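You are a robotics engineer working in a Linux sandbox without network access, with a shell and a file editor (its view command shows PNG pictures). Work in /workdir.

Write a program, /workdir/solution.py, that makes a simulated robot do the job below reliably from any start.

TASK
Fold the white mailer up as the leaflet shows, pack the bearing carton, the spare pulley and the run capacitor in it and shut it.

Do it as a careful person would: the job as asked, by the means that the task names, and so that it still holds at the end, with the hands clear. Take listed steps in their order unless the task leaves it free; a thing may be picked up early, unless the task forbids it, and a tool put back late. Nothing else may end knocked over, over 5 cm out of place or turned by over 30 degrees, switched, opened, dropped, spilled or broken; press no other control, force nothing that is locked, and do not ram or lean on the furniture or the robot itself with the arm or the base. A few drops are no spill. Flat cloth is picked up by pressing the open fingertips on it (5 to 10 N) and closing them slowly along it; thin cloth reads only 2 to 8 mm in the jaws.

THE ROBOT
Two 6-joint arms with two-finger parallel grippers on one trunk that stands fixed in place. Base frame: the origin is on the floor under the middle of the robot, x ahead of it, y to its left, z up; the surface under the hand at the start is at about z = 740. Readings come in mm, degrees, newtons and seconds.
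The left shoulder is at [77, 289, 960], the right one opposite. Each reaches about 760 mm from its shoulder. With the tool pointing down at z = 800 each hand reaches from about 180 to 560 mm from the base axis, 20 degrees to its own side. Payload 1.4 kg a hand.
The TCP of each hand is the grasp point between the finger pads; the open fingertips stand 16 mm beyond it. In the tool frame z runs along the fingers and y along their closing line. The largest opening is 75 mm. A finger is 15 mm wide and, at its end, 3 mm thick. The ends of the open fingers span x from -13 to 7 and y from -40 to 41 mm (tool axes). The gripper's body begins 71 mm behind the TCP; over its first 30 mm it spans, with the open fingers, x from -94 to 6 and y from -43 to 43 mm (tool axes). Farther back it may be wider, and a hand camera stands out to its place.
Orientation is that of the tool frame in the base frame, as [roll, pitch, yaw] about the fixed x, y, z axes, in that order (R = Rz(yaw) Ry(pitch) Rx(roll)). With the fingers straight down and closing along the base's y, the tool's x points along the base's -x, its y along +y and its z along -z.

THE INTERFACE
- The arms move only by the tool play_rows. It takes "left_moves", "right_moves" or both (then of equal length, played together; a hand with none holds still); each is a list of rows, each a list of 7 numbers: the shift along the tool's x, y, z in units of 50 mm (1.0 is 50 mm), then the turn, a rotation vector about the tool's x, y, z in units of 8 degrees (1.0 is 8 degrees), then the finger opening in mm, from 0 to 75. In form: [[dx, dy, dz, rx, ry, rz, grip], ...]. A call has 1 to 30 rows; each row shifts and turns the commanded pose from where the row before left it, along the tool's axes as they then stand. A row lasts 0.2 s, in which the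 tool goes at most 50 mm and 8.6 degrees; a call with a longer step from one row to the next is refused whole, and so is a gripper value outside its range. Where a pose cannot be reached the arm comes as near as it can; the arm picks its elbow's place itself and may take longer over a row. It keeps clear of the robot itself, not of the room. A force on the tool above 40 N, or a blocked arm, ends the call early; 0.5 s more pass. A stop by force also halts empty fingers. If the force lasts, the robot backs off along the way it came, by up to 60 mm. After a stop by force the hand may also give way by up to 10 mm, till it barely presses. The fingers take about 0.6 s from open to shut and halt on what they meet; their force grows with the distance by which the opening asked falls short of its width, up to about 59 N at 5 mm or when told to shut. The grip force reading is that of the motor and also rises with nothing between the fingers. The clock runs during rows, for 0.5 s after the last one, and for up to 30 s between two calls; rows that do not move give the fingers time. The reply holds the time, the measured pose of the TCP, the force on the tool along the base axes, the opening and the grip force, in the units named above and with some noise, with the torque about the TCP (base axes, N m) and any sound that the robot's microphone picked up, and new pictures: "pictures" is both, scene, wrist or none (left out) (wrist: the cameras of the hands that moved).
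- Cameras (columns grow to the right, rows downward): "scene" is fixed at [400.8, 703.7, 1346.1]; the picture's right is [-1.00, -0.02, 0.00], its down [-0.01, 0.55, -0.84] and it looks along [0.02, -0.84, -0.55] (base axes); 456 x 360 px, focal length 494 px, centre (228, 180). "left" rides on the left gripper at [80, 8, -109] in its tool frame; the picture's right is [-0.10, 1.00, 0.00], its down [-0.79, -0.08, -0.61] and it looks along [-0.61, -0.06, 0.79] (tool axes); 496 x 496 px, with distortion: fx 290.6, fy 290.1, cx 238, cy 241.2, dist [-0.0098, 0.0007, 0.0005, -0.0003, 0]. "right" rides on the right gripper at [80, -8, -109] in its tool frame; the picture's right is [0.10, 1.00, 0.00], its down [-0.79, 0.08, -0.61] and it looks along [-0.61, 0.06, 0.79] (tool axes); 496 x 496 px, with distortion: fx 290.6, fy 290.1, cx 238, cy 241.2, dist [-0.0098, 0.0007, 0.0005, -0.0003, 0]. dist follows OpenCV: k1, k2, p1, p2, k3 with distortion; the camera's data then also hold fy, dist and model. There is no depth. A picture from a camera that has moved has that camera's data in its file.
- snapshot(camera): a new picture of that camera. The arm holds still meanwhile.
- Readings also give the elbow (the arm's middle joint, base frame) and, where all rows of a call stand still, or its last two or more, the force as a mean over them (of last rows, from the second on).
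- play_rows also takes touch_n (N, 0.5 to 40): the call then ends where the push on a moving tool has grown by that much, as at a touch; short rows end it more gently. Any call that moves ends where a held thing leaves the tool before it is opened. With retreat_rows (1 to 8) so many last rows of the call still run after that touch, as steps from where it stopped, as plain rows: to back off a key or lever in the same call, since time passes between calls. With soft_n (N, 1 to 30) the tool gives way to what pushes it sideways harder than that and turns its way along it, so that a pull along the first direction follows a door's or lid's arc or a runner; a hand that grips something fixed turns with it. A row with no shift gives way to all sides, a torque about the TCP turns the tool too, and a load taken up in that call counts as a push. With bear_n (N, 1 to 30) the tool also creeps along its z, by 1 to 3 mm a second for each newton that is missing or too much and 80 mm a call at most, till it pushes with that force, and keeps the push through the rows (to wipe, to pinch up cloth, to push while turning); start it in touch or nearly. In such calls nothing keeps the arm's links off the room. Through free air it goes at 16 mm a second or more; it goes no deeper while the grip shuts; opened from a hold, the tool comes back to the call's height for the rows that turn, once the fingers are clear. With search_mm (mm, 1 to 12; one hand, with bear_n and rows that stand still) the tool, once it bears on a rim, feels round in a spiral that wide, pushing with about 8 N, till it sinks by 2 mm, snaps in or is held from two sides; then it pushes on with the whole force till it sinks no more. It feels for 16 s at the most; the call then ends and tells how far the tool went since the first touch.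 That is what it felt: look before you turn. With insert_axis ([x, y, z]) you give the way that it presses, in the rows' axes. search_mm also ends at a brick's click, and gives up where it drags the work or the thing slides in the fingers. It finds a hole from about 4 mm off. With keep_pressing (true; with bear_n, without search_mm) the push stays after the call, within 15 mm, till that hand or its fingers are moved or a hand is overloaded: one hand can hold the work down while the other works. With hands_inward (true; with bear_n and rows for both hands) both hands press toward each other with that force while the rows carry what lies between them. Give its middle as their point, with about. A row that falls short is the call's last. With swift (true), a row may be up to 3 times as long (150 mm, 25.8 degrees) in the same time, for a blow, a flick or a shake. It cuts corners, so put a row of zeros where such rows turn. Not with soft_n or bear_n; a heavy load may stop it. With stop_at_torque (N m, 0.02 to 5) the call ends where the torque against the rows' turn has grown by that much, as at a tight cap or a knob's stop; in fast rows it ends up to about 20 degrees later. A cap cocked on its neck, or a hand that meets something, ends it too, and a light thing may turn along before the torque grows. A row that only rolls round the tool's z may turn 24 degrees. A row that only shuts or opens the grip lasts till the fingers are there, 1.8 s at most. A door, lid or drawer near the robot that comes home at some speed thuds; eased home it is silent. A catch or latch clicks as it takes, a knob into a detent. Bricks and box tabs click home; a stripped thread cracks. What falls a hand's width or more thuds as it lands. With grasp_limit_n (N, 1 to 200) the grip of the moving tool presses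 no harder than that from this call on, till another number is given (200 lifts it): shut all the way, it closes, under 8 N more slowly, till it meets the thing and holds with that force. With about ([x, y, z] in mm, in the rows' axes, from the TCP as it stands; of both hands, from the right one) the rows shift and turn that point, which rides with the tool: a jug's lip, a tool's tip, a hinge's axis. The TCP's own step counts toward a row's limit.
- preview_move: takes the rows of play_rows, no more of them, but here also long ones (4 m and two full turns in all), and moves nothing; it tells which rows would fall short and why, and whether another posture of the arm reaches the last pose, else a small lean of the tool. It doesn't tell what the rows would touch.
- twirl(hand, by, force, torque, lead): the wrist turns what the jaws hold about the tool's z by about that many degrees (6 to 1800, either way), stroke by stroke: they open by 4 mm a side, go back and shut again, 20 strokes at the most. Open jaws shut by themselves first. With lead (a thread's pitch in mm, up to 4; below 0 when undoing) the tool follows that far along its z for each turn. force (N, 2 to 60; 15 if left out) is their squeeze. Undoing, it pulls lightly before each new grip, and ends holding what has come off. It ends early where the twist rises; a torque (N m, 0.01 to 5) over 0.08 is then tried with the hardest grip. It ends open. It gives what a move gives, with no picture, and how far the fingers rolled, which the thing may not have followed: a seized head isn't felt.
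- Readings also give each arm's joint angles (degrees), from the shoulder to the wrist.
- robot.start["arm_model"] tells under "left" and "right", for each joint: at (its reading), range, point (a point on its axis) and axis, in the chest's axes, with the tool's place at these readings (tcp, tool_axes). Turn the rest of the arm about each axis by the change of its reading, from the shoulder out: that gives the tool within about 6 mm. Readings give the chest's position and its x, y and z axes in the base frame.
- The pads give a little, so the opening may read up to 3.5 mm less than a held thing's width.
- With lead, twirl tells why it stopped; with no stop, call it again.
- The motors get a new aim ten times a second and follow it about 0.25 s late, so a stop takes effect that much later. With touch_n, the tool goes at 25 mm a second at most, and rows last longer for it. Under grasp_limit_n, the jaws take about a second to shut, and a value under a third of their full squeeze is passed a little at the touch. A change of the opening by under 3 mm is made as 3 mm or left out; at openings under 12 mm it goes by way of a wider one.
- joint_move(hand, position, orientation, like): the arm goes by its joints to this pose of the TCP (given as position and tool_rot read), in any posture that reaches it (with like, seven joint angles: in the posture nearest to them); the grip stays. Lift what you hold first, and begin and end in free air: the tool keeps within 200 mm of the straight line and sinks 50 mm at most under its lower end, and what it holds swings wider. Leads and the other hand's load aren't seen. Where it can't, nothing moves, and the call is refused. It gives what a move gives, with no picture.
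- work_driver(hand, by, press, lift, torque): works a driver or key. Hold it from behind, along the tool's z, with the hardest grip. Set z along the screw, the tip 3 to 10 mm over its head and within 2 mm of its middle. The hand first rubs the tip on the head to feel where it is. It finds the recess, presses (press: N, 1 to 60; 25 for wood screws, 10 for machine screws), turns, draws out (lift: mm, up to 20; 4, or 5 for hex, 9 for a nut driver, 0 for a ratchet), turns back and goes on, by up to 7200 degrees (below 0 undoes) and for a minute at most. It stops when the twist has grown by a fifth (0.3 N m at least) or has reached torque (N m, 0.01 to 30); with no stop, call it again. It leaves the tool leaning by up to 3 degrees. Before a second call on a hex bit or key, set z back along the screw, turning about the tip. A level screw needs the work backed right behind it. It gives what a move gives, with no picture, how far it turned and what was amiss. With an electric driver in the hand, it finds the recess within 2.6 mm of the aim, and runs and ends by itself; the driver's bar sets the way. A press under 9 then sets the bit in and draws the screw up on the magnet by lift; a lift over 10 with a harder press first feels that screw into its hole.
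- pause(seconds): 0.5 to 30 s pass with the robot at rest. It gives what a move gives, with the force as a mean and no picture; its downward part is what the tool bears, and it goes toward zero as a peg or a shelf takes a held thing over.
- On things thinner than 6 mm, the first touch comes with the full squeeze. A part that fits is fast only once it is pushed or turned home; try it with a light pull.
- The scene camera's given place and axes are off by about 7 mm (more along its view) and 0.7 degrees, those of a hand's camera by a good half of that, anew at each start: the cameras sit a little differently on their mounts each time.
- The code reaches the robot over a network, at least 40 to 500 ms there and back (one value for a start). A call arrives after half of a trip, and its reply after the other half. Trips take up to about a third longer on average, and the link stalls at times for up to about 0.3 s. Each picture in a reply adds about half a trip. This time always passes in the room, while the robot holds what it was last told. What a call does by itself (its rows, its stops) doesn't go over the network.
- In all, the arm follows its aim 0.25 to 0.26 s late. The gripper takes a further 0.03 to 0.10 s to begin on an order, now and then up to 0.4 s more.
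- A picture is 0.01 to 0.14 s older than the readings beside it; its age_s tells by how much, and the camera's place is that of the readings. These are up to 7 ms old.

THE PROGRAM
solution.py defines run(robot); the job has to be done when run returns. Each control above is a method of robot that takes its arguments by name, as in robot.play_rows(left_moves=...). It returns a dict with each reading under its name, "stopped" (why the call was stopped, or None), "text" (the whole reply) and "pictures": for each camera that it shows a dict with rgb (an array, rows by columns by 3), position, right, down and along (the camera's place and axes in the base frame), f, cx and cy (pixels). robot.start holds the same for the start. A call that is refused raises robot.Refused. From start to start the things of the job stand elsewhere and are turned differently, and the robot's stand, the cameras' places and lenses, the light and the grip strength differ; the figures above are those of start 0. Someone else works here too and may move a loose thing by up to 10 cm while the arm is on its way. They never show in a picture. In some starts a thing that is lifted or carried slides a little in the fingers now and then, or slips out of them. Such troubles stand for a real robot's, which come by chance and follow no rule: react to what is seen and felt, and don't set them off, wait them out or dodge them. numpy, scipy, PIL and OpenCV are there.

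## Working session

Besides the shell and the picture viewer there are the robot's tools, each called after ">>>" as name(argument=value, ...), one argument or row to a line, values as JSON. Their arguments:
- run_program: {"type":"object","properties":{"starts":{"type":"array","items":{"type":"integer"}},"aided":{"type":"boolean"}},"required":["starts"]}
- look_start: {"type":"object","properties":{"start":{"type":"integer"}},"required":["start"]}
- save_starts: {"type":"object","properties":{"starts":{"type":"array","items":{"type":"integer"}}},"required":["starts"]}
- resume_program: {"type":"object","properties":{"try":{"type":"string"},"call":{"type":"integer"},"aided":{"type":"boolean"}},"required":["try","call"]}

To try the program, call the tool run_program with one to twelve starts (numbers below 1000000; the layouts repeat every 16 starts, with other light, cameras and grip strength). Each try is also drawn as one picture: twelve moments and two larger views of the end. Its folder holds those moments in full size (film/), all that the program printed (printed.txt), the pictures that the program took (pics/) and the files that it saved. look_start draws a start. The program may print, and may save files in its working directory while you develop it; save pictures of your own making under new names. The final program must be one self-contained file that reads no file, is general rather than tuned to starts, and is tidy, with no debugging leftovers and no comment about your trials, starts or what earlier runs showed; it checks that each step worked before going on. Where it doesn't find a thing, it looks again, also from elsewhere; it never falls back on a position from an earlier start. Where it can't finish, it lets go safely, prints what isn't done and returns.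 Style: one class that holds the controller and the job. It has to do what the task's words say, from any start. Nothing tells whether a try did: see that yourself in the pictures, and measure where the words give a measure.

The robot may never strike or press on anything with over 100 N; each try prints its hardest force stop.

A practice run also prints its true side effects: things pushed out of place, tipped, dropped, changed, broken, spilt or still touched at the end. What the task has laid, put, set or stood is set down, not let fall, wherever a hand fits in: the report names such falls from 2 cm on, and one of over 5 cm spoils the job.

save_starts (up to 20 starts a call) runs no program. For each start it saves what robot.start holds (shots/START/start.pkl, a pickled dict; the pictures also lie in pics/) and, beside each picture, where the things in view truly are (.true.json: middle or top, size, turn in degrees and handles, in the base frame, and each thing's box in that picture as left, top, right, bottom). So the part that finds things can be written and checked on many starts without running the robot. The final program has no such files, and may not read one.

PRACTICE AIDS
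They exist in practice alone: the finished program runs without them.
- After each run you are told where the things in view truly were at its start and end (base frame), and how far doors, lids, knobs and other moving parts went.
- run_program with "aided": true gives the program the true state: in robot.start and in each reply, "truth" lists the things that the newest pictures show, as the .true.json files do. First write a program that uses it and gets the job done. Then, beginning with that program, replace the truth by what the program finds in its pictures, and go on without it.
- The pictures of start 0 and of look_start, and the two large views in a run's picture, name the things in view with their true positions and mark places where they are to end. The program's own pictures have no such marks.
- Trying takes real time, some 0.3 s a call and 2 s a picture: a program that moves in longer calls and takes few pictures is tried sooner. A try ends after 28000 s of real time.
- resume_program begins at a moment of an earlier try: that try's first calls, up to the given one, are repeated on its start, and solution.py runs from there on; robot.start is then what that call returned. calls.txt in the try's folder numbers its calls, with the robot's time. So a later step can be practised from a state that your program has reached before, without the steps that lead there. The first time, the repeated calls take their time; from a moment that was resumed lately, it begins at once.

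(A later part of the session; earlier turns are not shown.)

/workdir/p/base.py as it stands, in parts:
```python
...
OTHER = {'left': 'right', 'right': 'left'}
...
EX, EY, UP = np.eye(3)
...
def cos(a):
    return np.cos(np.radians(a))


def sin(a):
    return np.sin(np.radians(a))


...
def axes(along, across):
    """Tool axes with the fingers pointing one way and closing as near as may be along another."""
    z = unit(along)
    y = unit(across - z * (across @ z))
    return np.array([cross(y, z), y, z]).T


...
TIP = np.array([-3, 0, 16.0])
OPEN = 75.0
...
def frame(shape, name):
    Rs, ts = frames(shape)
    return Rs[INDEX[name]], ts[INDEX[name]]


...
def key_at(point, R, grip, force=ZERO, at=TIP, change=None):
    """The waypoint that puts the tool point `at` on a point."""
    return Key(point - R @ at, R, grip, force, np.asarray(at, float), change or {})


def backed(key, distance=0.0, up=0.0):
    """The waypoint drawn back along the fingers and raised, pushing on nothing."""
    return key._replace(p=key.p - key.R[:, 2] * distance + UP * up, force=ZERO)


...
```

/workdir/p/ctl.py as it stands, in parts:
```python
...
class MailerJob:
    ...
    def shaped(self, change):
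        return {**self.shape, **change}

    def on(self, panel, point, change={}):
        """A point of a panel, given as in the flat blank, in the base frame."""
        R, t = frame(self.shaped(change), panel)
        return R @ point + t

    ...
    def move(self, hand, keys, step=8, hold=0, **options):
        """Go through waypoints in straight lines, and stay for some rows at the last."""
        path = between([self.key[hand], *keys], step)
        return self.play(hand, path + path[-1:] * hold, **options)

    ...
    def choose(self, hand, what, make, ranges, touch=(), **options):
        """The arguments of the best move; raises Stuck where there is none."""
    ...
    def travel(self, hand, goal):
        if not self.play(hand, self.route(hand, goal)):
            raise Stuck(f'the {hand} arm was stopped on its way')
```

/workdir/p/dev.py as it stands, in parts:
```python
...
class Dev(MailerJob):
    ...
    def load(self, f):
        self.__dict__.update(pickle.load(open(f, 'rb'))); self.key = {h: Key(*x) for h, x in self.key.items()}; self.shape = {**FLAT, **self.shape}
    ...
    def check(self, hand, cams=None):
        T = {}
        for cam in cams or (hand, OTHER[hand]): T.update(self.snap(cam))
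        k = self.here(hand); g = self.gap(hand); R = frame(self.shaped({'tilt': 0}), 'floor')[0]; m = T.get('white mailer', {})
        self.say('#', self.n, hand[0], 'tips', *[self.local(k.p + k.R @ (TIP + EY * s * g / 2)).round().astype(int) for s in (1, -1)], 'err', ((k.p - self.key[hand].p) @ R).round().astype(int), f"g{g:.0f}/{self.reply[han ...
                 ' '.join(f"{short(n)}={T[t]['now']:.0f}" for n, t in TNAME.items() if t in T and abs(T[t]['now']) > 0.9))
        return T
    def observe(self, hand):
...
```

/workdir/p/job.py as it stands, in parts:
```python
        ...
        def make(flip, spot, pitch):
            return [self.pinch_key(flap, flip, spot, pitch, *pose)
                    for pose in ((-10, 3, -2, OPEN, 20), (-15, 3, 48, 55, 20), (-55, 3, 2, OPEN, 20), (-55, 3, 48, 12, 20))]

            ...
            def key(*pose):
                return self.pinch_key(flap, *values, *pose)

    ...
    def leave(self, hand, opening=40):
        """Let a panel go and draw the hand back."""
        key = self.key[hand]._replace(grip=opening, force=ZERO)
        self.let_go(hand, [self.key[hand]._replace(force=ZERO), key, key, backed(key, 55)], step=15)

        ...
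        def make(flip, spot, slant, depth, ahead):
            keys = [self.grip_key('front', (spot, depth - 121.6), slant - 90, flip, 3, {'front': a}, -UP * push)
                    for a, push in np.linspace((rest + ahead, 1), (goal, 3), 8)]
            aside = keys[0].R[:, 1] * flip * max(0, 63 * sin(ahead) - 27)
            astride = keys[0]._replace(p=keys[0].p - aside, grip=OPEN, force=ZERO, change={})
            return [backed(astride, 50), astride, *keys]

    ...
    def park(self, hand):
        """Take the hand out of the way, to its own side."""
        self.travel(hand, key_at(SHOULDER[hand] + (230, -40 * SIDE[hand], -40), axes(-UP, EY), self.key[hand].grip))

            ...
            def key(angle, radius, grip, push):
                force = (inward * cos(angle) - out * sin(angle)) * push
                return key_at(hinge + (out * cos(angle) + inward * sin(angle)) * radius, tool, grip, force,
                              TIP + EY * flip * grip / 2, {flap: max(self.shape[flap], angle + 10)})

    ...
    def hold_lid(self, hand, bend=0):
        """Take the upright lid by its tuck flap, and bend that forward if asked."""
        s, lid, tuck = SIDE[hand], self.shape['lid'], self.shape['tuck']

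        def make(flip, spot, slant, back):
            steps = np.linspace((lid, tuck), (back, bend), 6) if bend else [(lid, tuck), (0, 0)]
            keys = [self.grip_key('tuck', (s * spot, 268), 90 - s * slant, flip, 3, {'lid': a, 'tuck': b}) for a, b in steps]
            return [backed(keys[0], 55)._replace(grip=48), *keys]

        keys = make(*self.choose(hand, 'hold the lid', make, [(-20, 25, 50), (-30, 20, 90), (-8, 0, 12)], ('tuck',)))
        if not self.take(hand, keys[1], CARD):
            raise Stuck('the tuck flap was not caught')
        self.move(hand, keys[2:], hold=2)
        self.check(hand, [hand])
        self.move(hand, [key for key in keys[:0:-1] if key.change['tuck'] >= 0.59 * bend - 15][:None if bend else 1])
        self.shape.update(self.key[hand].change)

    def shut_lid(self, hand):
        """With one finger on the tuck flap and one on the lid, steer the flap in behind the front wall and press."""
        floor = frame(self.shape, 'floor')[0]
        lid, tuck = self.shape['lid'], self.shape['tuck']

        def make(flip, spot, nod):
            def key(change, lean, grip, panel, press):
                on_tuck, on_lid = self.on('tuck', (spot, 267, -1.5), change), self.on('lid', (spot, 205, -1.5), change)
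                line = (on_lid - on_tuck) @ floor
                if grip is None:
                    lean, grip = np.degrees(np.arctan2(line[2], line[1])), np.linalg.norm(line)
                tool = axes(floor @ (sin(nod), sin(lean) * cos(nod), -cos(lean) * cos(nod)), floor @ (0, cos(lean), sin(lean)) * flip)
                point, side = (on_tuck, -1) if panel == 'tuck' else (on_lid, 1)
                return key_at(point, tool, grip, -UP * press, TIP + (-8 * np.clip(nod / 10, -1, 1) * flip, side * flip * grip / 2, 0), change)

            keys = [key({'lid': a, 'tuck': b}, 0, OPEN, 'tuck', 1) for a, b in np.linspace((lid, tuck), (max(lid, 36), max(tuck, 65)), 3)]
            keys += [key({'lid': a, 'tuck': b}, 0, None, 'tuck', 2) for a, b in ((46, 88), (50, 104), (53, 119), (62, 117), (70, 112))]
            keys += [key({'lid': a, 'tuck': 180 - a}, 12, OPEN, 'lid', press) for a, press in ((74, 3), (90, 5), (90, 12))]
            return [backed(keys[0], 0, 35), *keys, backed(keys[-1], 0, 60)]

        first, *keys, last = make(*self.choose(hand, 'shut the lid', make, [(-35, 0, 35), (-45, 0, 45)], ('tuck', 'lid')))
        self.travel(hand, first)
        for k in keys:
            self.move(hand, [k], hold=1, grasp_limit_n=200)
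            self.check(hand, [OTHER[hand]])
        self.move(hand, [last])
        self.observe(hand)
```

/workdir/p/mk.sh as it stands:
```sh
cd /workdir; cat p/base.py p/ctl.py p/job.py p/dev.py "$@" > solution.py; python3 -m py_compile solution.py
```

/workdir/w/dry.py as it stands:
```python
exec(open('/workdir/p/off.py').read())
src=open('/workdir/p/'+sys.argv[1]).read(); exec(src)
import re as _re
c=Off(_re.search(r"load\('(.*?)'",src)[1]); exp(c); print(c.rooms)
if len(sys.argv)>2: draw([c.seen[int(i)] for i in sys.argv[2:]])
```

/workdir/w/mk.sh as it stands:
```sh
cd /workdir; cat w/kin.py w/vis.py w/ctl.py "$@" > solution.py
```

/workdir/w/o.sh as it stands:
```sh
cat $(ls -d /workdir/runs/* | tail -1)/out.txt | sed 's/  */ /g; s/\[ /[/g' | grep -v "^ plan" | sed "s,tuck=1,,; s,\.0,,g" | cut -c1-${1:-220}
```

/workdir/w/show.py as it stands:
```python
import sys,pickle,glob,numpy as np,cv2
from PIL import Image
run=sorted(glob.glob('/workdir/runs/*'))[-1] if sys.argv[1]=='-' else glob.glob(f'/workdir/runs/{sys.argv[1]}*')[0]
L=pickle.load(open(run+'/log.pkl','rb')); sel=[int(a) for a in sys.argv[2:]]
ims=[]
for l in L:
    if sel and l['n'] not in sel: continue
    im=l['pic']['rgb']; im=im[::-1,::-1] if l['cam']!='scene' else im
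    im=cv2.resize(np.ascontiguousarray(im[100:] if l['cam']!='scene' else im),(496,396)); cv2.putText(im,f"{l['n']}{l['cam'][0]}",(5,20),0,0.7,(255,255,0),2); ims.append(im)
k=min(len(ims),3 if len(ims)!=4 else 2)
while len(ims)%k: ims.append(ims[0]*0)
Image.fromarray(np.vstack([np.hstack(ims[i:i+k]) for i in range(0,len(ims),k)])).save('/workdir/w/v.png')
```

>>> resume_program(
  try="040_start0",
  call=385,
  aided=true,
)

```text
start 0: the program ran to its end; ended at 895 s after 161 calls; force stops 0; side effects: sk box lid is still touched; picture: runs/041_start0/film.png
truly, at the start (base frame, mm): white mailer middle [374.0, -138.0, 741.0], turned -129.0 degrees; bearing carton middle [509.0, 118.0, 749.0], turned 107.0 degrees; white mailer inside top [377.0, -140.0, 743.0], turned -129.0 degrees; spare pulley middle [564.0, -58.0, 749.0], turned -30.0 degrees; run capacitor middle [620.0, 89.0, 750.0], turned -49.0 degrees; white mailer right outer wall middle [296.0, -235.0, 741.0], turned to -0.0 degrees (shut 90.0, open 0.0); white mailer back wall middle [445.0, -195.0, 741.0], turned to -0.0 degrees (shut 90.0, open 0.0); white mailer left front ear middle [378.0, 9.0, 741.0], turned to -0.0 degrees (shut 90.0, open 0.0); white mailer right back ear middle [371.0, -284.0, 741.0], turned to 0.0 degrees (shut 90.0, open 0.0); white mailer right wall top middle [274.0, -262.0, 741.0], turned to 0.0 degrees (shut 90.0, open 0.0); white mailer front wall middle [304.0, -81.0, 741.0], turned to 0.0 degrees (shut 90.0, open 0.0); white mailer right front ear middle [232.0, -172.0, 741.0], turned to -0.0 degrees (shut 90.0, open 0.0); white mailer right inner wall middle [252.0, -289.0, 741.0], turned to 0.0 degrees (shut 90.0, open 0.0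); white mailer left outer wall middle [453.0, -40.0, 741.0], turned to -0.0 degrees (shut 90.0, open 0.0); white mailer lid middle [514.0, -250.0, 741.0], turned to -0.0 degrees (shut 90.0, open 0.0); white mailer right lid wing middle [448.0, -333.0, 741.0], turned to 0.0 degrees (shut 90.0, open 0.0)
truly, at the end (base frame, mm): white mailer middle [448.0, -161.0, 741.0], turned -106.0 degrees; bearing carton middle [438.0, -119.0, 752.0], turned 74.0 degrees; white mailer inside top [452.0, -162.0, 743.0], turned -106.0 degrees; spare pulley middle [462.0, -183.0, 752.0], turned -17.0 degrees; run capacitor middle [414.0, -185.0, 753.0], turned -106.0 degrees; white mailer tuck flap middle [381.0, -141.0, 861.0], turned to 31.1 degrees (shut 90.0, open 0.0); white mailer lid middle [456.0, -163.0, 833.0], turned to 58.9 degrees (shut 90.0, open 0.0); white mailer front wall middle [392.0, -144.0, 773.0], turned to 90.7 degrees (shut 90.0, open 0.0); white mailer right lid wing middle [421.0, -237.0, 813.0], turned to 93.4 degrees (shut 90.0, open 0.0); white mailer left lid wing middle [467.0, -82.0, 813.0], turned to 93.5 degrees (shut 90.0, open 0.0); white mailer left wall top middle [474.0, -74.0, 805.0], turned to 85.0 degrees (shut 90.0, open 0.0); white mailer left outer wall middle [475.0, -71.0, 773.0], turned to 89.6 degrees (shut 90.0, open 0.0); leaflet middle [588.0, -471.0, 883.0], turned -136.0 degrees
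truly, parts that move: white mailer right outer wall turns from 90 (shut) to 0 (open) degrees: -0 at the start, -0 to 90.4 on the way, 89.6 at the end; white mailer back wall turns from 90 (shut) to 0 (open) degrees: -0 at the start, -0 to 91.2 on the way, 91.2 at the end; white mailer left front ear turns from 90 (shut) to 0 (open) degrees: -0 at the start, -0 to 89.8 on the way, 89.5 at the end; white mailer right back ear turns from 90 (shut) to 0 (open) degrees: 0 at the start, 0 to 90 on the way, 89.5 at the end; white mailer right wall top turns from 90 (shut) to 0 (open) degrees: 0 at the start, 0 to 99.3 on the way, 81.1 at the end; white mailer front wall turns from 90 (shut) to 0 (open) degrees: 0 at the start, 0 to 91.2 on the way, 90.7 at the end; white mailer right front ear turns from 90 (shut) to 0 (open) degrees: -0 at the start, -0 to 90 on the way, 89.5 at the end; white mailer right inner wall turns from 90 (shut) to 0 (open) degrees: 0 at the start, 0 to 112.1 on the way, 98.2 at the end
```

```bash
cd /workdir; sh w/o.sh 260 | sed -E 's/ (front|back|l[fb]e|r[fb]e|[lr][oti])=[0-9]+//g'
```

```text
# 390 l tips [-312 -21 91] [-251 22 91] err [0 -3 2] g75/0 [408, -152, 741] -108 0
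# 394 l tips [-310 0 7] [-269 28 7] err [1 -1 0] g50/26 [408, -152, 741] -108 0
# 397 l tips [-62 -12 93] [-12 -12 93] err [-3 -1 -2] g50/26 [408, -152, 741] -108 0
# 399 l tips [-63 -16 12] [-13 -16 11] err [-4 -4 1] g50/26 [408, -152, 741] -108 0
# 404 l tips [-64 -12 91] [-8 -12 90] err [-2 -1 -5] g56/0 [408, -150, 741] -109 0
True
# 407 l tips [-163 115 22] [-163 115 22] err [-2 -3 0] g0/19 [408, -150, 741] -109 0
# 409 l tips [-191 25 21] [-191 25 21] err [3 6 -1] g0/19 [408, -150, 741] -109 0
# 413 l tips [-193 17 64] [-193 17 64] err [2 -2 -3] g0/20 [408, -150, 741] -109 0
# 417 l tips [-220 24 82] [-147 4 82] err [-1 1 -3] g75/0 [408, -150, 741] -109 0
# 421 l tips [-198 46 12] [-153 33 11] err [0 1 2] g47/28 [408, -150, 741] -109 0
# 424 l tips [-9 29 90] [39 28 90] err [-3 -6 -8] g47/27 [408, -150, 741] -109 0
# 426 l tips [-6 32 16] [41 32 16] err [-1 -3 3] g47/28 [407, -150, 741] -109 0
# 431 l tips [-10 34 92] [44 34 91] err [-1 0 -7] g54/0 [407, -150, 741] -109 0
True
# 435 l tips [-289 122 24] [-289 122 24] err [2 -3 -1] g0/32 [407, -150, 741] -109 0
# 437 l tips [-227 9 23] [-227 9 23] err [2 5 -2] g0/33 [407, -150, 741] -109 0
# 441 l tips [-229 3 66] [-229 3 66] err [-1 -1 -5] g0/32 [407, -150, 741] -109 0
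# 445 l tips [-247 -25 91] [-202 35 91] err [1 0 1] g75/0 [407, -150, 741] -109 0
# 449 l tips [-246 -7 7] [-218 31 7] err [4 0 1] g47/29 [407, -150, 741] -109 0
# 452 l tips [9 -22 94] [56 -22 93] err [0 -1 -3] g47/29 [407, -150, 741] -109 0
# 454 l tips [10 -22 13] [57 -22 13] err [0 -1 2] g47/29 [407, -150, 741] -109 0
# 459 l tips [8 -22 92] [62 -22 92] err [2 -1 -4] g54/0 [407, -150, 741] -109 0
True
# 467 l tips [-35 63 209] [-35 61 210] err [1 0 -1] g2/59 [408, -150, 742] -109 0 
# 474 r tips [50 65 134] [49 55 134] err [3 -2 0] g10/0 [408, -150, 742] -109 0 rw=172
# 478 r tips [112 100 166] [109 25 166] err [0 0 1] g75/0 [408, -150, 742] -109 0 rw=94
# 485 l tips [-438 -289 180] [-400 -276 180] err [2 3 0] g40/0 [408, -150, 741] -109 0 rw=94
# 491 r tips [27 61 215] [27 63 215] err [2 2 4] g2/58 [408, -150, 741] -109 0 lid=-1 tuck=2 rw=94
# 497 l tips [-57 68 117] [-55 58 117] err [-9 2 -3] g10/15 [413, -153, 742] -109 0 lw=172 rw=94
# 501 l tips [-129 86 116] [-114 13 117] err [3 -1 -4] g75/0 [413, -153, 742] -109 0 lw=94 rw=94
# 506 l tips [-456 -300 179] [-385 -277 179] err [2 1 -1] g75/0 [413, -153, 741] -109 0 lw=94 rw=94
# 513 r tips [34 44 182] [34 44 180] err [-1 0 -2] g2/59 [435, -155, 741] -108 0 lid=2 tuck=80 lw=94 rw=94
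# 518 r tips [53 21 251] [53 -4 221] err [1 3 3] g40/0 [434, -155, 741] -109 0 lid=2 tuck=40 lw=94 rw=94
# 522 r tips [9 40 202] [9 114 202] err [1 3 3] g74/0 [434, -155, 741] -109 0 lid=4 tuck=45 lw=94 rw=94
# 524 r tips [9 5 185] [9 80 187] err [2 11 6] g74/0 [434, -155, 741] -109 0 lid=20 tuck=45 lw=94 rw=94
# 526 r tips [9 -37 152] [9 38 153] err [2 2 3] g75/0 [434, -155, 741] -109 0 lid=44 tuck=46 lw=94 rw=94
# 528 r tips [9 -49 121] [9 -2 120] err [2 -2 1] g47/0 [437, -155, 741] -109 0 lid=62 tuck=46 lw=94 rw=94
# 530 r tips [11 -53 105] [11 -12 110] err [3 -9 -4] g41/0 [438, -156, 741] -108 0 lid=70 tuck=45 lw=94 rw=94
# 532 r tips [13 -46 95] [13 -13 106] err [5 -7 -5] g34/1 [448, -160, 741] -106 0 lid=75 tuck=45 lw=94 rw=93
# 534 r tips [14 -49 79] [13 -18 94] err [6 -5 -6] g34/0 [448, -160, 741] -106 0 lid=82 tuck=44 lw=94 rw=93
# 536 r tips [12 -49 69] [12 -18 89] err [4 -1 -1] g38/0 [451, -160, 741] -107 0 lid=86 tuck=44 lw=94 rw=93
# 538 r tips [13 -91 67] [13 -18 84] err [5 2 -1] g75/0 [451, -160, 741] -107 0 lid=81 tuck=40 lw=94 rw=93
# 540 r tips [12 -92 55] [13 -19 72] err [5 4 10] g75/0 [451, -160, 741] -107 0 lid=88 tuck=27 lw=94 rw=93
# 542 r tips [14 -91 53] [16 -18 70] err [7 5 8] g75/0 [451, -160, 741] -107 0 lid=89 tuck=22 lw=94 rw=93
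# 546 r tips [8 -94 108] [9 -21 124] err [1 3 2] g75/0 [448, -161, 741] -106 0 lid=59 tuck=31 lw=94 rw=93
n 546
```

```bash
cd /workdir
python3 - <<'E'
s=open('/workdir/p/job.py').read()
s=s.replace("(spot, 267, -1.5), change), self.on('lid', (spot, 205, -1.5), change)","(spot, 237 + far, -1.5), change), self.on('lid', (spot, 201, -1.5), change)")
s=s.replace("def key(change, lean, grip, panel, press):","def key(change, lean, grip, panel, press, far=37):")
a=s.index("            keys = [key({'lid': a, 'tuck': b}, 0, OPEN, 'tuck', 1)"); b=s.index("            keys += [key({'lid': a, 'tuck': 180 - a}")
s=s[:a]+'''            keys = [key({'lid': a, 'tuck': b}, 0, OPEN, 'tuck', press, far) for a, b, press, far in
                    np.linspace((lid, tuck, 0.5, 44), (max(lid, 20), 108, 4, 39), 4)]
            keys += [key({'lid': a, 'tuck': b}, 0, None, 'tuck', 2) for a, b in ((28, 122), (45, 122), (58, 121), (67, 116))]
'''+s[b:]
s=s.replace("((74, 3), (90, 5), (90, 12))","((72, 3), (90, 5), (90, 12))")
s=s.replace("[(-20, 25, 50), (-30, 20, 90), (-8, 0, 12)]","[(-20, 25, 50), (-30, 20, 90), (0, 3, 10)]")
s=s.replace("backed(keys[-1], 0, 60)]\n\n        first, *keys, last = make(*self.choose(hand, 'shut","backed(keys[-1], 0, 100)]\n\n        first, *keys, last = make(*self.choose(hand, 'shut")
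open('/workdir/p/job.py','w').write(s)
E
cat > p/x2.py <<'E'
def exp(c):
    c.load('/workdir/runs/041_start0/st506.pkl')
    c.hold_lid('right',108)
    c.leave('right'); c.observe('right')
    c.shut_lid('right')
    c.park('right'); c.observe('right')
E
python3 w/dry.py x2.py | tail -12; sh p/mk.sh p/x2.py
```

```text
  plan r [2277.2   -7. ] -1 [42.9 79.7  0. ]
hold the lid
[-23.  39.  10.  65.  80.  71.] room 8 clear 29 card 29 right wing ball -39 table 148 {'leaf': 81, 'bear': 219, 'spar': 185, 'run ': 176}
[-14.  32.  26.  14.  80. 113.] room 5 clear 1 card 1 lid ball -9 table 138 {'leaf': 110, 'bear': 181, 'spar': 148, 'run ': 147}
[-14.  30.  34.  -9.  78. 109.] room 9 clear 0 card 0 right wing ball -5 table 130 {'leaf': 117, 'bear': 180, 'spar': 145, 'run ': 146}
[-14.  31.  40. -32.  77. 103.] room 11 clear -0 card -0 right wing ball -9 table 127 {'leaf': 122, 'bear': 178, 'spar': 144, 'run ': 147}
[-14.  35.  43. -54.  76.  96.] room 12 clear -3 card -3 right wing ball -9 table 128 {'leaf': 124, 'bear': 175, 'spar': 145, 'run ': 151}
[-14.  40.  44. -75.  76.  89.] room 12 clear -4 card -4 right wing ball -9 table 134 {'leaf': 124, 'bear': 166, 'spar': 147, 'run ': 142}
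[-14.  47.  42. -95.  76.  82.] room -7 clear -7 card -7 lid ball -9 table 118 {'leaf': 120, 'bear': 153, 'spar': 133, 'run ': 129}
  plan r [5.8 6.9] -1 [  1.8 -20.5]
[('hold the lid', -7), ('shut the lid', 7)]
```

>>> resume_program(
  try="041_start0",
  call=506,
  aided=true,
)

```text
start 0: the program ran to its end; ended at 839 s after 0 calls; force stops 0; side effects: none; picture: runs/042_start0/film.png
truly, at the start (base frame, mm): white mailer middle [374.0, -138.0, 741.0], turned -129.0 degrees; bearing carton middle [509.0, 118.0, 749.0], turned 107.0 degrees; white mailer inside top [377.0, -140.0, 743.0], turned -129.0 degrees; spare pulley middle [564.0, -58.0, 749.0], turned -30.0 degrees; run capacitor middle [620.0, 89.0, 750.0], turned -49.0 degrees; white mailer right outer wall middle [296.0, -235.0, 741.0], turned to -0.0 degrees (shut 90.0, open 0.0); white mailer back wall middle [445.0, -195.0, 741.0], turned to -0.0 degrees (shut 90.0, open 0.0); white mailer left front ear middle [378.0, 9.0, 741.0], turned to -0.0 degrees (shut 90.0, open 0.0); white mailer right back ear middle [371.0, -284.0, 741.0], turned to 0.0 degrees (shut 90.0, open 0.0); white mailer right wall top middle [274.0, -262.0, 741.0], turned to 0.0 degrees (shut 90.0, open 0.0); white mailer front wall middle [304.0, -81.0, 741.0], turned to 0.0 degrees (shut 90.0, open 0.0); white mailer right front ear middle [232.0, -172.0, 741.0], turned to -0.0 degrees (shut 90.0, open 0.0); white mailer right inner wall middle [252.0, -289.0, 741.0], turned to 0.0 degrees (shut 90.0, open 0.0); white mailer left outer wall middle [453.0, -40.0, 741.0], turned to -0.0 degrees (shut 90.0, open 0.0); white mailer lid middle [514.0, -250.0, 741.0], turned to -0.0 degrees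 (shut 90.0, open 0.0); white mailer right lid wing middle [448.0, -333.0, 741.0], turned to 0.0 degrees (shut 90.0, open 0.0)
truly, at the end (base frame, mm): white mailer middle [413.0, -153.0, 741.0], turned -109.0 degrees; bearing carton middle [409.0, -112.0, 752.0], turned 72.0 degrees; spare pulley middle [430.0, -177.0, 752.0], turned -19.0 degrees; run capacitor middle [384.0, -177.0, 753.0], turned -108.0 degrees; white mailer tuck flap middle [468.0, -172.0, 947.0], turned to 0.1 degrees (shut 90.0, open 0.0); white mailer right lid wing middle [420.0, -241.0, 862.0], turned to 93.5 degrees (shut 90.0, open 0.0); white mailer lid middle [468.0, -172.0, 862.0], turned to 0.4 degrees (shut 90.0, open 0.0); white mailer left lid wing middle [473.0, -88.0, 862.0], turned to 93.7 degrees (shut 90.0, open 0.0); white mailer back wall middle [469.0, -172.0, 773.0], turned to 90.0 degrees (shut 90.0, open 0.0); white mailer left wall top middle [443.0, -68.0, 805.0], turned to 84.8 degrees (shut 90.0, open 0.0); white mailer front wall middle [357.0, -134.0, 773.0], turned to 89.5 degrees (shut 90.0, open 0.0); white mailer left inner wall middle [441.0, -71.0, 774.0], turned to 94.5 degrees (shut 90.0, open 0.0); white mailer left outer wall middle [444.0, -65.0, 773.0], turned to 89.6 degrees (shut 90.0, open 0.0); white mailer left front ear middle [411.0, -57.0, 772.0], turned to 89.5 degrees (shut 90.0, open 0.0); leaflet middle [588.0, -471.0, 883.0], turned -136.0 degrees
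truly, parts that move: white mailer right outer wall turns from 90 (shut) to 0 (open) degrees: -0 at the start, -0 to 89.6 on the way, 89.6 at the end; white mailer back wall turns from 90 (shut) to 0 (open) degrees: -0 at the start, -0 to 90.1 on the way, 90 at the end; white mailer left front ear turns from 90 (shut) to 0 (open) degrees: -0 at the start, -0 to 89.5 on the way, 89.5 at the end; white mailer right back ear turns from 90 (shut) to 0 (open) degrees: 0 at the start, 0 to 0 on the way, 0 at the end; white mailer right wall top turns from 90 (shut) to 0 (open) degrees: 0 at the start, 0 to 81 on the way, 81 at the end; white mailer front wall turns from 90 (shut) to 0 (open) degrees: 0 at the start, 0 to 89.5 on the way, 89.5 at the end; white mailer right front ear turns from 90 (shut) to 0 (open) degrees: -0 at the start, -0 to 89.5 on the way, 89.5 at the end; white mailer right inner wall turns from 90 (shut) to 0 (open) degrees: 0 at the start, 0 to 98.4 on the way, 98.3 at the end
```

```bash
cd /workdir; sh w/o.sh 260 | sed -E 's/ (front|back|l[fb]e|r[fb]e|[lr][oti])=[0-9]+//g'
```

```text
Traceback (most recent call last):
 File "solution.py", line 1035, in run
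 try: exp(c)
 ~~~^^^
 File "solution.py", line 1040, in exp
 c.hold_lid('right',108)
 ~~~~~~~~~~^^^^^^^^^^^^^
 File "solution.py", line 929, in hold_lid
 keys = make(*self.choose(hand, 'hold the lid', make, [(-20, 25, 50), (-30, 20, 90), (0, 3, 10)], ('tuck',)))
 ~~~~~~~~~~~^^^^^^^^^^^^^^^^^^^^^^^^^^^^^^^^^^^^^^^^^^^^^^^^^^^^^^^^^^^^^^^^^^^^^^^^^^^^^^^^^^^
 File "solution.py", line 484, in choose
 raise Stuck(f'the {hand} hand finds no way to {what}')
<run_path>.Stuck: the right hand finds no way to hold the lid

n 506
```

```bash
cd /workdir; cat > p/x2.py <<'E'
def exp(c):
    c.load('/workdir/runs/041_start0/st518.pkl')
    c.shut_lid('right')
    c.park('right'); c.observe('right')
E
python3 w/dry.py x2.py | tail -12; sh p/mk.sh p/x2.py
```

```text
  plan r [9.9 6.6] -1 [  1.6 -29.1]
[('shut the lid', 7)]
```

>>> resume_program(
  try="041_start0",
  call=518,
  aided=true,
)

```text
start 0: the program ran to its end; ended at 898 s after 32 calls; force stops 0; side effects: none; picture: runs/043_start0/film.png
truly, at the start (base frame, mm): white mailer middle [374.0, -138.0, 741.0], turned -129.0 degrees; bearing carton middle [509.0, 118.0, 749.0], turned 107.0 degrees; white mailer inside top [377.0, -140.0, 743.0], turned -129.0 degrees; spare pulley middle [564.0, -58.0, 749.0], turned -30.0 degrees; run capacitor middle [620.0, 89.0, 750.0], turned -49.0 degrees; white mailer right outer wall middle [296.0, -235.0, 741.0], turned to -0.0 degrees (shut 90.0, open 0.0); white mailer back wall middle [445.0, -195.0, 741.0], turned to -0.0 degrees (shut 90.0, open 0.0); white mailer left front ear middle [378.0, 9.0, 741.0], turned to -0.0 degrees (shut 90.0, open 0.0); white mailer right back ear middle [371.0, -284.0, 741.0], turned to 0.0 degrees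 (shut 90.0, open 0.0); white mailer right wall top middle [274.0, -262.0, 741.0], turned to 0.0 degrees (shut 90.0, open 0.0); white mailer front wall middle [304.0, -81.0, 741.0], turned to 0.0 degrees (shut 90.0, open 0.0); white mailer right front ear middle [232.0, -172.0, 741.0], turned to -0.0 degrees (shut 90.0, open 0.0); white mailer right inner wall middle [252.0, -289.0, 741.0], turned to 0.0 degrees (shut 90.0, open 0.0); white mailer left outer wall middle [453.0, -40.0, 741.0], turned to -0.0 degrees (shut 90.0, open 0.0); white mailer lid middle [514.0, -250.0, 741.0], turned to -0.0 degrees (shut 90.0, open 0.0); white mailer right lid wing middle [448.0, -333.0, 741.0], turned to 0.0 degrees (shut 90.0, open 0.0)
truly, at the end (base frame, mm): white mailer middle [456.0, -164.0, 741.0], turned -103.0 degrees; bearing carton middle [442.0, -122.0, 752.0], turned 78.0 degrees; white mailer right lid wing middle [435.0, -242.0, 819.0], turned to 93.4 degrees (shut 90.0, open 0.0); white mailer right wall top middle [436.0, -252.0, 805.0], turned to 81.1 degrees (shut 90.0, open 0.0); white mailer tuck flap middle [394.0, -150.0, 876.0], turned to 26.2 degrees (shut 90.0, open 0.0); white mailer right outer wall middle [435.0, -255.0, 773.0], turned to 89.6 degrees (shut 90.0, open 0.0); white mailer right inner wall middle [437.0, -248.0, 775.0], turned to 98.2 degrees (shut 90.0, open 0.0); white mailer lid middle [467.0, -167.0, 838.0], turned to 53.3 degrees (shut 90.0, open 0.0); white mailer front wall middle [399.0, -151.0, 773.0], turned to 90.3 degrees (shut 90.0, open 0.0); white mailer left lid wing middle [471.0, -85.0, 819.0], turned to 93.5 degrees (shut 90.0, open 0.0); leaflet middle [588.0, -471.0, 883.0], turned -136.0 degrees; white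 mailer left wall top middle [476.0, -76.0, 805.0], turned to 85.0 degrees (shut 90.0, open 0.0); white mailer left inner wall middle [475.0, -80.0, 774.0], turned to 94.3 degrees (shut 90.0, open 0.0); white mailer left outer wall middle [477.0, -73.0, 773.0], turned to 89.6 degrees (shut 90.0, open 0.0)
truly, parts that move: white mailer right outer wall turns from 90 (shut) to 0 (open) degrees: -0 at the start, -0 to 89.6 on the way, 89.6 at the end; white mailer back wall turns from 90 (shut) to 0 (open) degrees: -0 at the start, -0 to 91.2 on the way, 91.2 at the end; white mailer left front ear turns from 90 (shut) to 0 (open) degrees: -0 at the start, -0 to 89.5 on the way, 89.5 at the end; white mailer right back ear turns from 90 (shut) to 0 (open) degrees: 0 at the start, 0 to 0 on the way, 0 at the end; white mailer right wall top turns from 90 (shut) to 0 (open) degrees: 0 at the start, 0 to 81.1 on the way, 81.1 at the end; white mailer front wall turns from 90 (shut) to 0 (open) degrees: 0 at the start, 0 to 90.5 on the way, 90.3 at the end; white mailer right front ear turns from 90 (shut) to 0 (open) degrees: -0 at the start, -0 to -0 on the way, -0 at the end; white mailer right inner wall turns from 90 (shut) to 0 (open) degrees: 0 at the start, 0 to 98.3 on the way, 98.2 at the end
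```

```bash
cd /workdir; sh w/o.sh 260 | sed -E 's/ (front|back|l[fb]e|r[fb]e|[lr][oti])=[0-9]+//g'
```

```text
# 522 r tips [10 30 212] [11 104 213] err [2 2 3] g74/0 [434, -155, 741] -109 0 lid=3 tuck=44 lw=94 rw=94
# 524 r tips [10 11 194] [11 86 195] err [2 7 5] g74/0 [434, -155, 741] -109 0 lid=12 tuck=54 lw=94 rw=94
# 526 r tips [11 -14 172] [11 60 170] err [2 -5 4] g75/1 [434, -155, 741] -109 0 lid=24 tuck=71 lw=94 rw=94
# 528 r tips [12 -33 149] [12 42 143] err [3 -19 1] g75/2 [434, -155, 741] -109 0 lid=38 tuck=79 lw=94 rw=94
# 530 r tips [13 -23 129] [13 15 128] err [4 -7 -2] g39/1 [464, -162, 741] -104 0 lid=53 tuck=61 lw=94 rw=93
# 532 r tips [14 -38 101] [14 -1 111] err [5 -6 -6] g38/1 [464, -162, 741] -104 0 lid=67 tuck=56 lw=94 rw=93
# 534 r tips [15 -44 78] [15 -10 97] err [6 -4 -7] g38/0 [464, -162, 741] -104 0 lid=77 tuck=52 lw=94 rw=93
# 536 r tips [15 -47 65] [15 -13 89] err [6 -2 -4] g41/0 [464, -162, 741] -104 0 lid=82 tuck=50 lw=94 rw=93
# 538 r tips [14 -86 68] [15 -13 84] err [5 2 -2] g75/0 [464, -162, 741] -104 0 lid=81 tuck=42 lw=94 rw=93
# 540 r tips [13 -88 56] [14 -15 73] err [5 4 10] g75/0 [464, -162, 741] -104 0 lid=88 tuck=27 lw=94 rw=93
# 542 r tips [15 -86 52] [17 -14 70] err [7 5 7] g75/0 [464, -162, 741] -104 0 lid=89 0 lw=94 rw=93
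# 546 r tips [10 -93 145] [11 -19 161] err [2 0 -1] g75/0 [456, -164, 741] -103 0 lid=53 tuck=26 lw=94 rw=93
# 550 r tips [174 -149 183] [247 -132 182] err [-1 -1 2] g75/0 [456, -164, 741] -103 0 lid=53 tuck=26 lw=94 rw=93
n 550
```

```bash
cd /workdir; python3 - <<'E'
s=open('/workdir/p/job.py').read()
s=s[:s.index("    def shut_lid(self, hand):")]+'''    def fork_key(self, flip, spot, nod, lid, tuck, far, push, pinch=False):
        """The front finger on the tuck flap, so far from its crease; the rear finger behind the lid, or pinching it."""
        floor, change = frame(self.shape, 'floor')[0], {'lid': lid, 'tuck': tuck}
        on_tuck = self.on('tuck', (spot, 237 + far, -1.5), change)
        line = (self.on('lid', (spot, 201, -1.5), change) - on_tuck) @ floor
        lean, grip = (np.degrees(np.arctan2(line[2], line[1])), np.linalg.norm(line)) if pinch else (0, OPEN)
        tool = axes(floor @ (sin(nod), sin(lean) * cos(nod), -cos(lean) * cos(nod)), floor @ (0, cos(lean), sin(lean)) * flip)
        force = -UP if pinch else frame(self.shaped(change), 'tuck')[0][:, 2]
        return key_at(on_tuck, tool, grip, force * push, TIP - (8 * np.clip(nod / 10, -1, 1) * flip, flip * grip / 2, 0), change)

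    def press_tuck(self, hand, shut):
        """Push the tuck flap down with a fingertip; if asked, pinch it to the lid, steer it in and press the lid home."""
        lid, tuck = self.shape['lid'], self.shape['tuck']
        give_way = np.clip(72 - tuck, 8, 25)

        def make(flip, spot, nod):
            keys = [self.fork_key(flip, spot, nod, lid + give_way * a, tuck + (112 - tuck) * b, far, push)
                    for a, b, far, push in ((0, 0, 49, 0.5), (0.5, 0.25, 50, 1.5), (0.85, 0.5, 49, 2.5), (1, 0.75, 46, 3), (1, 1, 41, 3))]
            if shut:
                keys += [self.fork_key(flip, spot, nod, a, b, 37, 2, True)
                         for a, b in ((max(lid + give_way + 4, 26), 120), (46, 120), (58, 120), (67, 116))]
                tool, at = keys[-2].R, keys[-1].at * (1, 0, 1) + EY * flip * OPEN / 2
                keys += [key_at(self.on('lid', (spot, 203, -1.5), {'lid': a}), tool, OPEN, -UP * push, at, {'lid': a, 'tuck': 180 - a})
                         for a, push in ((72, 3), (90, 5), (90, 12))]
            return [backed(keys[0], 0, 30), *keys, *([] if shut else keys[-2:0:-1]), backed(keys[-1 if shut else 0], 0, 80 if shut else 30)]

        first, *keys, last = make(*self.choose(hand, 'fold the tuck flap', make, [(-35, 0, 35), (-45, 0, 45)], ('tuck', 'lid')))
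        self.travel(hand, first)
        for k in keys[:None if shut else 5]:
            self.move(hand, [k], hold=1, grasp_limit_n=200)
            self.check(hand, [OTHER[hand]])
        self.move(hand, [last] if shut else [*keys[5:], last])
        self.observe(hand)
'''
open('/workdir/p/job.py','w').write(s)
E
cat > p/x2.py <<'E'
def exp(c):
    c.load('/workdir/runs/041_start0/st518.pkl')
    for i in range(3):
        if c.shape['tuck']<54: c.press_tuck('right',False)
    c.press_tuck('right',True)
    c.park('right'); c.observe('right')
E
python3 w/dry.py x2.py | tail -3; sh p/mk.sh p/x2.py
```

```text
  plan r [3.  6.8] -1 [  1.7 -28.3]
  plan r [9.2 6.6] -1 [  1.9 -28.1]
[('fold the tuck flap', 7), ('fold the tuck flap', 7), ('fold the tuck flap', 7), ('fold the tuck flap', 7)]
```

>>> resume_program(
  try="041_start0",
  call=518,
  aided=true,
)

```text
start 0: the program ran to its end; ended at 917 s after 48 calls; force stops 0; side effects: none; picture: runs/044_start0/film.png
truly, at the start (base frame, mm): white mailer middle [374.0, -138.0, 741.0], turned -129.0 degrees; bearing carton middle [509.0, 118.0, 749.0], turned 107.0 degrees; white mailer inside top [377.0, -140.0, 743.0], turned -129.0 degrees; spare pulley middle [564.0, -58.0, 749.0], turned -30.0 degrees; run capacitor middle [620.0, 89.0, 750.0], turned -49.0 degrees; white mailer right outer wall middle [296.0, -235.0, 741.0], turned to -0.0 degrees (shut 90.0, open 0.0); white mailer back wall middle [445.0, -195.0, 741.0], turned to -0.0 degrees (shut 90.0, open 0.0); white mailer left front ear middle [378.0, 9.0, 741.0], turned to -0.0 degrees (shut 90.0, open 0.0); white mailer right back ear middle [371.0, -284.0, 741.0], turned to 0.0 degrees (shut 90.0, open 0.0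); white mailer right wall top middle [274.0, -262.0, 741.0], turned to 0.0 degrees (shut 90.0, open 0.0); white mailer front wall middle [304.0, -81.0, 741.0], turned to 0.0 degrees (shut 90.0, open 0.0); white mailer right front ear middle [232.0, -172.0, 741.0], turned to -0.0 degrees (shut 90.0, open 0.0); white mailer right inner wall middle [252.0, -289.0, 741.0], turned to 0.0 degrees (shut 90.0, open 0.0); white mailer left outer wall middle [453.0, -40.0, 741.0], turned to -0.0 degrees (shut 90.0, open 0.0); white mailer lid middle [514.0, -250.0, 741.0], turned to -0.0 degrees (shut 90.0, open 0.0); white mailer right lid wing middle [448.0, -333.0, 741.0], turned to 0.0 degrees (shut 90.0, open 0.0)
truly, at the end (base frame, mm): white mailer middle [389.0, -150.0, 741.0], turned -111.0 degrees; bearing carton middle [383.0, -108.0, 752.0], turned 70.0 degrees; white mailer inside top [392.0, -151.0, 743.0], turned -111.0 degrees; spare pulley middle [405.0, -174.0, 752.0], turned -21.0 degrees; run capacitor middle [357.0, -173.0, 753.0], turned -110.0 degrees; white mailer right lid wing middle [368.0, -228.0, 843.0], turned to 93.4 degrees (shut 90.0, open 0.0); white mailer right wall top middle [357.0, -234.0, 805.0], turned to 81.0 degrees (shut 90.0, open 0.0); white mailer right outer wall middle [356.0, -237.0, 773.0], turned to 89.6 degrees (shut 90.0, open 0.0); white mailer right inner wall middle [358.0, -230.0, 775.0], turned to 98.2 degrees (shut 90.0, open 0.0); white mailer tuck flap middle [364.0, -140.0, 896.0], turned to 76.0 degrees (shut 90.0, open 0.0); white mailer lid middle [416.0, -160.0, 854.0], turned to 28.8 degrees (shut 90.0, open 0.0); white mailer front wall middle [333.0, -129.0, 773.0], turned to 89.3 degrees (shut 90.0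, open 0.0); white mailer back wall middle [443.0, -170.0, 773.0], turned to 91.2 degrees (shut 90.0, open 0.0); white mailer left lid wing middle [425.0, -77.0, 843.0], turned to 93.5 degrees (shut 90.0, open 0.0); white mailer left wall top middle [420.0, -65.0, 805.0], turned to 84.9 degrees (shut 90.0, open 0.0); leaflet middle [588.0, -471.0, 883.0], turned -136.0 degrees
truly, parts that move: white mailer right outer wall turns from 90 (shut) to 0 (open) degrees: -0 at the start, -0 to 89.6 on the way, 89.6 at the end; white mailer back wall turns from 90 (shut) to 0 (open) degrees: -0 at the start, -0 to 91.2 on the way, 91.2 at the end; white mailer left front ear turns from 90 (shut) to 0 (open) degrees: -0 at the start, -0 to -0 on the way, -0 at the end; white mailer right back ear turns from 90 (shut) to 0 (open) degrees: 0 at the start, 0 to 0 on the way, 0 at the end; white mailer right wall top turns from 90 (shut) to 0 (open) degrees: 0 at the start, 0 to 81 on the way, 81 at the end; white mailer front wall turns from 90 (shut) to 0 (open) degrees: 0 at the start, 0 to 91.1 on the way, 89.3 at the end; white mailer right front ear turns from 90 (shut) to 0 (open) degrees: -0 at the start, -0 to 89.5 on the way, 89.5 at the end; white mailer right inner wall turns from 90 (shut) to 0 (open) degrees: 0 at the start, 0 to 98.3 on the way, 98.2 at the end
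```

```bash
cd /workdir; sh w/o.sh 260 | sed -E 's/ (front|back|l[fb]e|r[fb]e|[lr][oti])=[0-9]+//g'
```

```text
# 521 r tips [7 24 215] [7 99 216] err [0 0 2] g75/0 [434, -155, 741] -109 0 lid=3 tuck=44 lw=94 rw=94
# 523 r tips [7 -11 191] [8 63 192] err [1 5 2] g74/0 [434, -155, 741] -109 0 lid=16 tuck=58 lw=94 rw=94
# 525 r tips [8 -34 163] [8 41 163] err [1 1 3] g75/1 [434, -155, 741] -109 0 lid=28 tuck=73 lw=94 rw=94
# 527 r tips [9 -33 147] [10 41 147] err [3 0 6] g75/1 [434, -155, 741] -109 0 lid=32 tuck=90 lw=94 rw=94
# 529 r tips [9 -21 140] [9 53 140] err [3 0 6] g75/1 [434, -155, 741] -109 0 lid=30 13 lw=94 rw=94
# 533 r tips [7 25 246] [7 100 247] err [0 1 4] g75/0 [434, -155, 741] -109 0 lid=14 tuck=58 lw=94 rw=94
# 536 r tips [13 -19 191] [14 56 191] err [2 0 2] g75/0 [434, -155, 741] -109 0 lid=15 tuck=62 lw=94 rw=94
# 538 r tips [14 -35 167] [14 40 167] err [2 2 0] g75/0 [434, -155, 741] -109 0 lid=22 tuck=76 lw=94 rw=94
# 540 r tips [14 -36 149] [15 38 150] err [2 5 2] g75/0 [434, -155, 741] -109 0 lid=26 tuck=91 lw=94 rw=94
# 542 r tips [15 -31 140] [16 44 141] err [3 5 5] g75/0 [434, -155, 741] -109 0 lid=27 03 lw=94 rw=94
# 544 r tips [15 -21 136] [15 54 137] err [3 5 5] g75/1 [434, -155, 741] -109 0 lid=24 15 lw=94 rw=94
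# 546 r tips [13 -15 126] [14 25 130] err [2 9 1] g40/3 [433, -154, 741] -109 0 lid=25 33 lw=94 rw=93
# 548 r tips [14 -25 108] [14 10 121] err [2 9 3] g38/2 [432, -154, 741] -109 0 lid=38 36 lw=94 rw=93
# 550 r tips [15 -33 90] [15 -1 110] err [3 8 6] g38/3 [432, -154, 741] -109 0 lid=50 35 lw=94 rw=93
# 552 r tips [14 -38 77] [15 -6 103] err [2 7 8] g41/2 [432, -154, 741] -109 0 lid=58 32 lw=94 rw=93
# 554 r tips [12 -62 64] [14 -1 107] err [1 18 16] g74/0 [430, -153, 741] -110 0 lid=50 tuck=77 lw=94 rw=93
# 556 r tips [9 -52 58] [13 5 103] err [-1 29 36] g74/0 [430, -153, 741] -110 0 lid=49 tuck=77 lw=94 rw=93
# 558 r tips [13 -53 53] [16 4 98] err [3 28 31] g74/0 [430, -153, 741] -110 0 lid=49 tuck=77 lw=94 rw=93
# 562 r tips [12 -83 106] [13 -19 145] err [1 3 2] g75/0 [389, -150, 741] -111 0 lid=29 tuck=76 lw=94 rw=93
# 566 r tips [182 -52 184] [252 -26 183] err [-1 2 3] g75/0 [389, -150, 741] -111 0 lid=29 tuck=76 lw=94 rw=93
n 566
```

```bash
cd /workdir; sed -i 's/s,tuck=1,,; //' w/o.sh; python3 - <<'E'
s=open('/workdir/p/job.py').read()
a=s.index("            keys = [self.fork_key(flip, spot, nod, lid + give_way * a"); b=s.index("            return [backed(keys[0], 0, 30)")
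s=s[:a]+'''            keys = [self.fork_key(flip, spot, nod, lid + give_way * a, tuck + (110 - tuck) * b, 35 if shut else far, push)
                    for a, b, far, push in ((0, 0, 49, 0.5), (0.5, 0.25, 50, 1.5), (0.85, 0.5, 49, 2.5), (1, 0.75, 46, 3), (1, 1, 43, 3))]
            if shut:
                tool, at = keys[0].R, keys[0].at * (1, -1, 1)
                keys += [self.fork_key(flip, spot, nod, a, b, 35, 3, True)
                         for a, b in ((max(lid + give_way + 4, 26), 113), (46, 115), (59, 116), (70, 112))]
                keys += [key_at(self.on('lid', (spot, 203, -1.5), {'lid': a}), tool, OPEN, -UP * push, at, {'lid': a, 'tuck': 180 - a})
                         for a, push in ((73, 3), (90, 5), (90, 12))]
'''+s[b:]
open('/workdir/p/job.py','w').write(s)
E
cat > p/x2.py <<'E'
def exp(c):
    c.load('/workdir/runs/044_start0/st533.pkl')
    c.press_tuck('right',True)
    c.park('right'); c.observe('right')
E
python3 w/dry.py x2.py | tail -3; sh p/mk.sh p/x2.py
```

```text
  plan r [37.   5.2] -1 [ -0.5 -27.9]
[('fold the tuck flap', 5)]
```

>>> resume_program(
  try="044_start0",
  call=533,
  aided=true,
)

```text
start 0: the program ran to its end; ended at 913 s after 33 calls; force stops 0; side effects: none; picture: runs/045_start0/film.png
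truly, at the start (base frame, mm): white mailer middle [374.0, -138.0, 741.0], turned -129.0 degrees; bearing carton middle [509.0, 118.0, 749.0], turned 107.0 degrees; white mailer inside top [377.0, -140.0, 743.0], turned -129.0 degrees; spare pulley middle [564.0, -58.0, 749.0], turned -30.0 degrees; run capacitor middle [620.0, 89.0, 750.0], turned -49.0 degrees; white mailer right outer wall middle [296.0, -235.0, 741.0], turned to -0.0 degrees (shut 90.0, open 0.0); white mailer back wall middle [445.0, -195.0, 741.0], turned to -0.0 degrees (shut 90.0, open 0.0); white mailer left front ear middle [378.0, 9.0, 741.0], turned to -0.0 degrees (shut 90.0, open 0.0); white mailer right back ear middle [371.0, -284.0, 741.0], turned to 0.0 degrees (shut 90.0, open 0.0); white mailer right wall top middle [274.0, -262.0, 741.0], turned to 0.0 degrees (shut 90.0, open 0.0); white mailer front wall middle [304.0, -81.0, 741.0], turned to 0.0 degrees (shut 90.0, open 0.0); white mailer right front ear middle [232.0, -172.0, 741.0], turned to -0.0 degrees (shut 90.0, open 0.0); white mailer right inner wall middle [252.0, -289.0, 741.0], turned to 0.0 degrees (shut 90.0, open 0.0); white mailer left outer wall middle [453.0, -40.0, 741.0], turned to -0.0 degrees (shut 90.0, open 0.0); white mailer lid middle [514.0, -250.0, 741.0], turned to -0.0 degrees (shut 90.0, open 0.0); white mailer right lid wing middle [448.0, -333.0, 741.0], turned to 0.0 degrees (shut 90.0, open 0.0)
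truly, at the end (base frame, mm): white mailer right wall top middle [394.0, -241.0, 805.0], turned to 81.0 degrees (shut 90.0, open 0.0); white mailer right outer wall middle [393.0, -244.0, 773.0], turned to 89.6 degrees (shut 90.0, open 0.0); white mailer right lid wing middle [398.0, -232.0, 779.0], turned to 93.4 degrees (shut 90.0, open 0.0); white mailer lid middle [424.0, -156.0, 802.0], turned to 91.0 degrees (shut 90.0, open 0.0); white mailer front wall middle [368.0, -136.0, 773.0], turned to 89.2 degrees (shut 90.0, open 0.0); white mailer tuck flap middle [371.0, -137.0, 772.0], turned to 88.6 degrees (shut 90.0, open 0.0); white mailer left wall top middle [454.0, -71.0, 805.0], turned to 84.9 degrees (shut 90.0, open 0.0); leaflet middle [588.0, -471.0, 883.0], turned -136.0 degrees; white mailer left inner wall middle [453.0, -74.0, 774.0], turned to 94.5 degrees (shut 90.0, open 0.0); white mailer left outer wall middle [455.0, -68.0, 773.0], turned to 89.6 degrees (shut 90.0, open 0.0)
truly, parts that move: white mailer right outer wall turns from 90 (shut) to 0 (open) degrees: -0 at the start, -0 to 89.6 on the way, 89.6 at the end; white mailer back wall turns from 90 (shut) to 0 (open) degrees: -0 at the start, -0 to 91.2 on the way, 91.2 at the end; white mailer left front ear turns from 90 (shut) to 0 (open) degrees: -0 at the start, -0 to -0 on the way, -0 at the end; white mailer right back ear turns from 90 (shut) to 0 (open) degrees: 0 at the start, 0 to 0 on the way, 0 at the end; white mailer right wall top turns from 90 (shut) to 0 (open) degrees: 0 at the start, 0 to 81 on the way, 81 at the end; white mailer front wall turns from 90 (shut) to 0 (open) degrees: 0 at the start, 0 to 89.5 on the way, 89.2 at the end; white mailer right front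 ear turns from 90 (shut) to 0 (open) degrees: -0 at the start, -0 to -0 on the way, -0 at the end; white mailer right inner wall turns from 90 (shut) to 0 (open) degrees: 0 at the start, 0 to 98.3 on the way, 98.2 at the end
```

```bash
cd /workdir; sh w/o.sh 260 | sed -E 's/ (front|back|l[fb]e|r[fb]e|[lr][oti])=[0-9]+//g'
```

```text
# 536 r tips [8 -6 186] [9 69 186] err [2 0 2] g75/0 [434, -155, 741] -109 0 lid=14 tuck=70 lw=94 rw=94
# 538 r tips [8 -22 168] [9 53 168] err [2 0 2] g75/0 [434, -155, 741] -109 0 lid=23 tuck=80 lw=94 rw=94
# 540 r tips [9 -26 154] [9 49 154] err [2 2 3] g75/0 [434, -155, 741] -109 0 lid=28 tuck=93 lw=94 rw=94
# 542 r tips [9 -24 147] [10 51 148] err [3 4 6] g75/0 [434, -155, 741] -109 0 lid=29 tuck=104 lw=94 rw=94
# 544 r tips [9 -20 142] [10 55 143] err [3 3 8] g75/0 [434, -155, 741] -109 0 lid=29 tuck=113 lw=94 rw=94
# 546 r tips [8 -15 130] [9 25 131] err [2 10 3] g40/3 [433, -154, 741] -109 0 lid=26 tuck=131 lw=94 rw=93
# 548 r tips [9 -30 110] [9 8 120] err [2 7 4] g40/3 [433, -154, 741] -109 0 lid=41 tuck=131 lw=94 rw=93
# 550 r tips [9 -39 87] [9 -4 106] err [3 5 4] g40/3 [433, -154, 741] -109 0 lid=55 tuck=131 lw=94 rw=93
# 552 r tips [9 -44 68] [9 -11 93] err [2 4 5] g41/3 [433, -154, 741] -109 0 lid=67 tuck=129 lw=94 rw=93
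# 554 r tips [6 -78 86] [8 -4 90] err [1 15 4] g75/1 [431, -154, 741] -110 0 lid=69 tuck=103 lw=94 rw=93
# 556 r tips [7 -85 64] [9 -11 68] err [1 12 6] g75/0 [431, -154, 741] -110 0 lid=91 tuck=88 lw=94 rw=93
# 558 r tips [9 -86 63] [11 -12 66] err [3 11 4] g74/0 [431, -154, 741] -110 0 lid=91 tuck=88 lw=94 rw=93
# 562 r tips [8 -96 140] [9 -22 140] err [1 2 0] g75/0 [424, -156, 741] -110 0 lid=91 tuck=89 lw=94 rw=93
# 566 r tips [185 -96 183] [255 -72 183] err [-3 -2 3] g75/0 None None None lid=91 tuck=89 rw=93
n 566
```

```bash
cd /workdir
cp -r p p_v1; python3 w/show.py - 564 565 566
```

```text
(no output)
```

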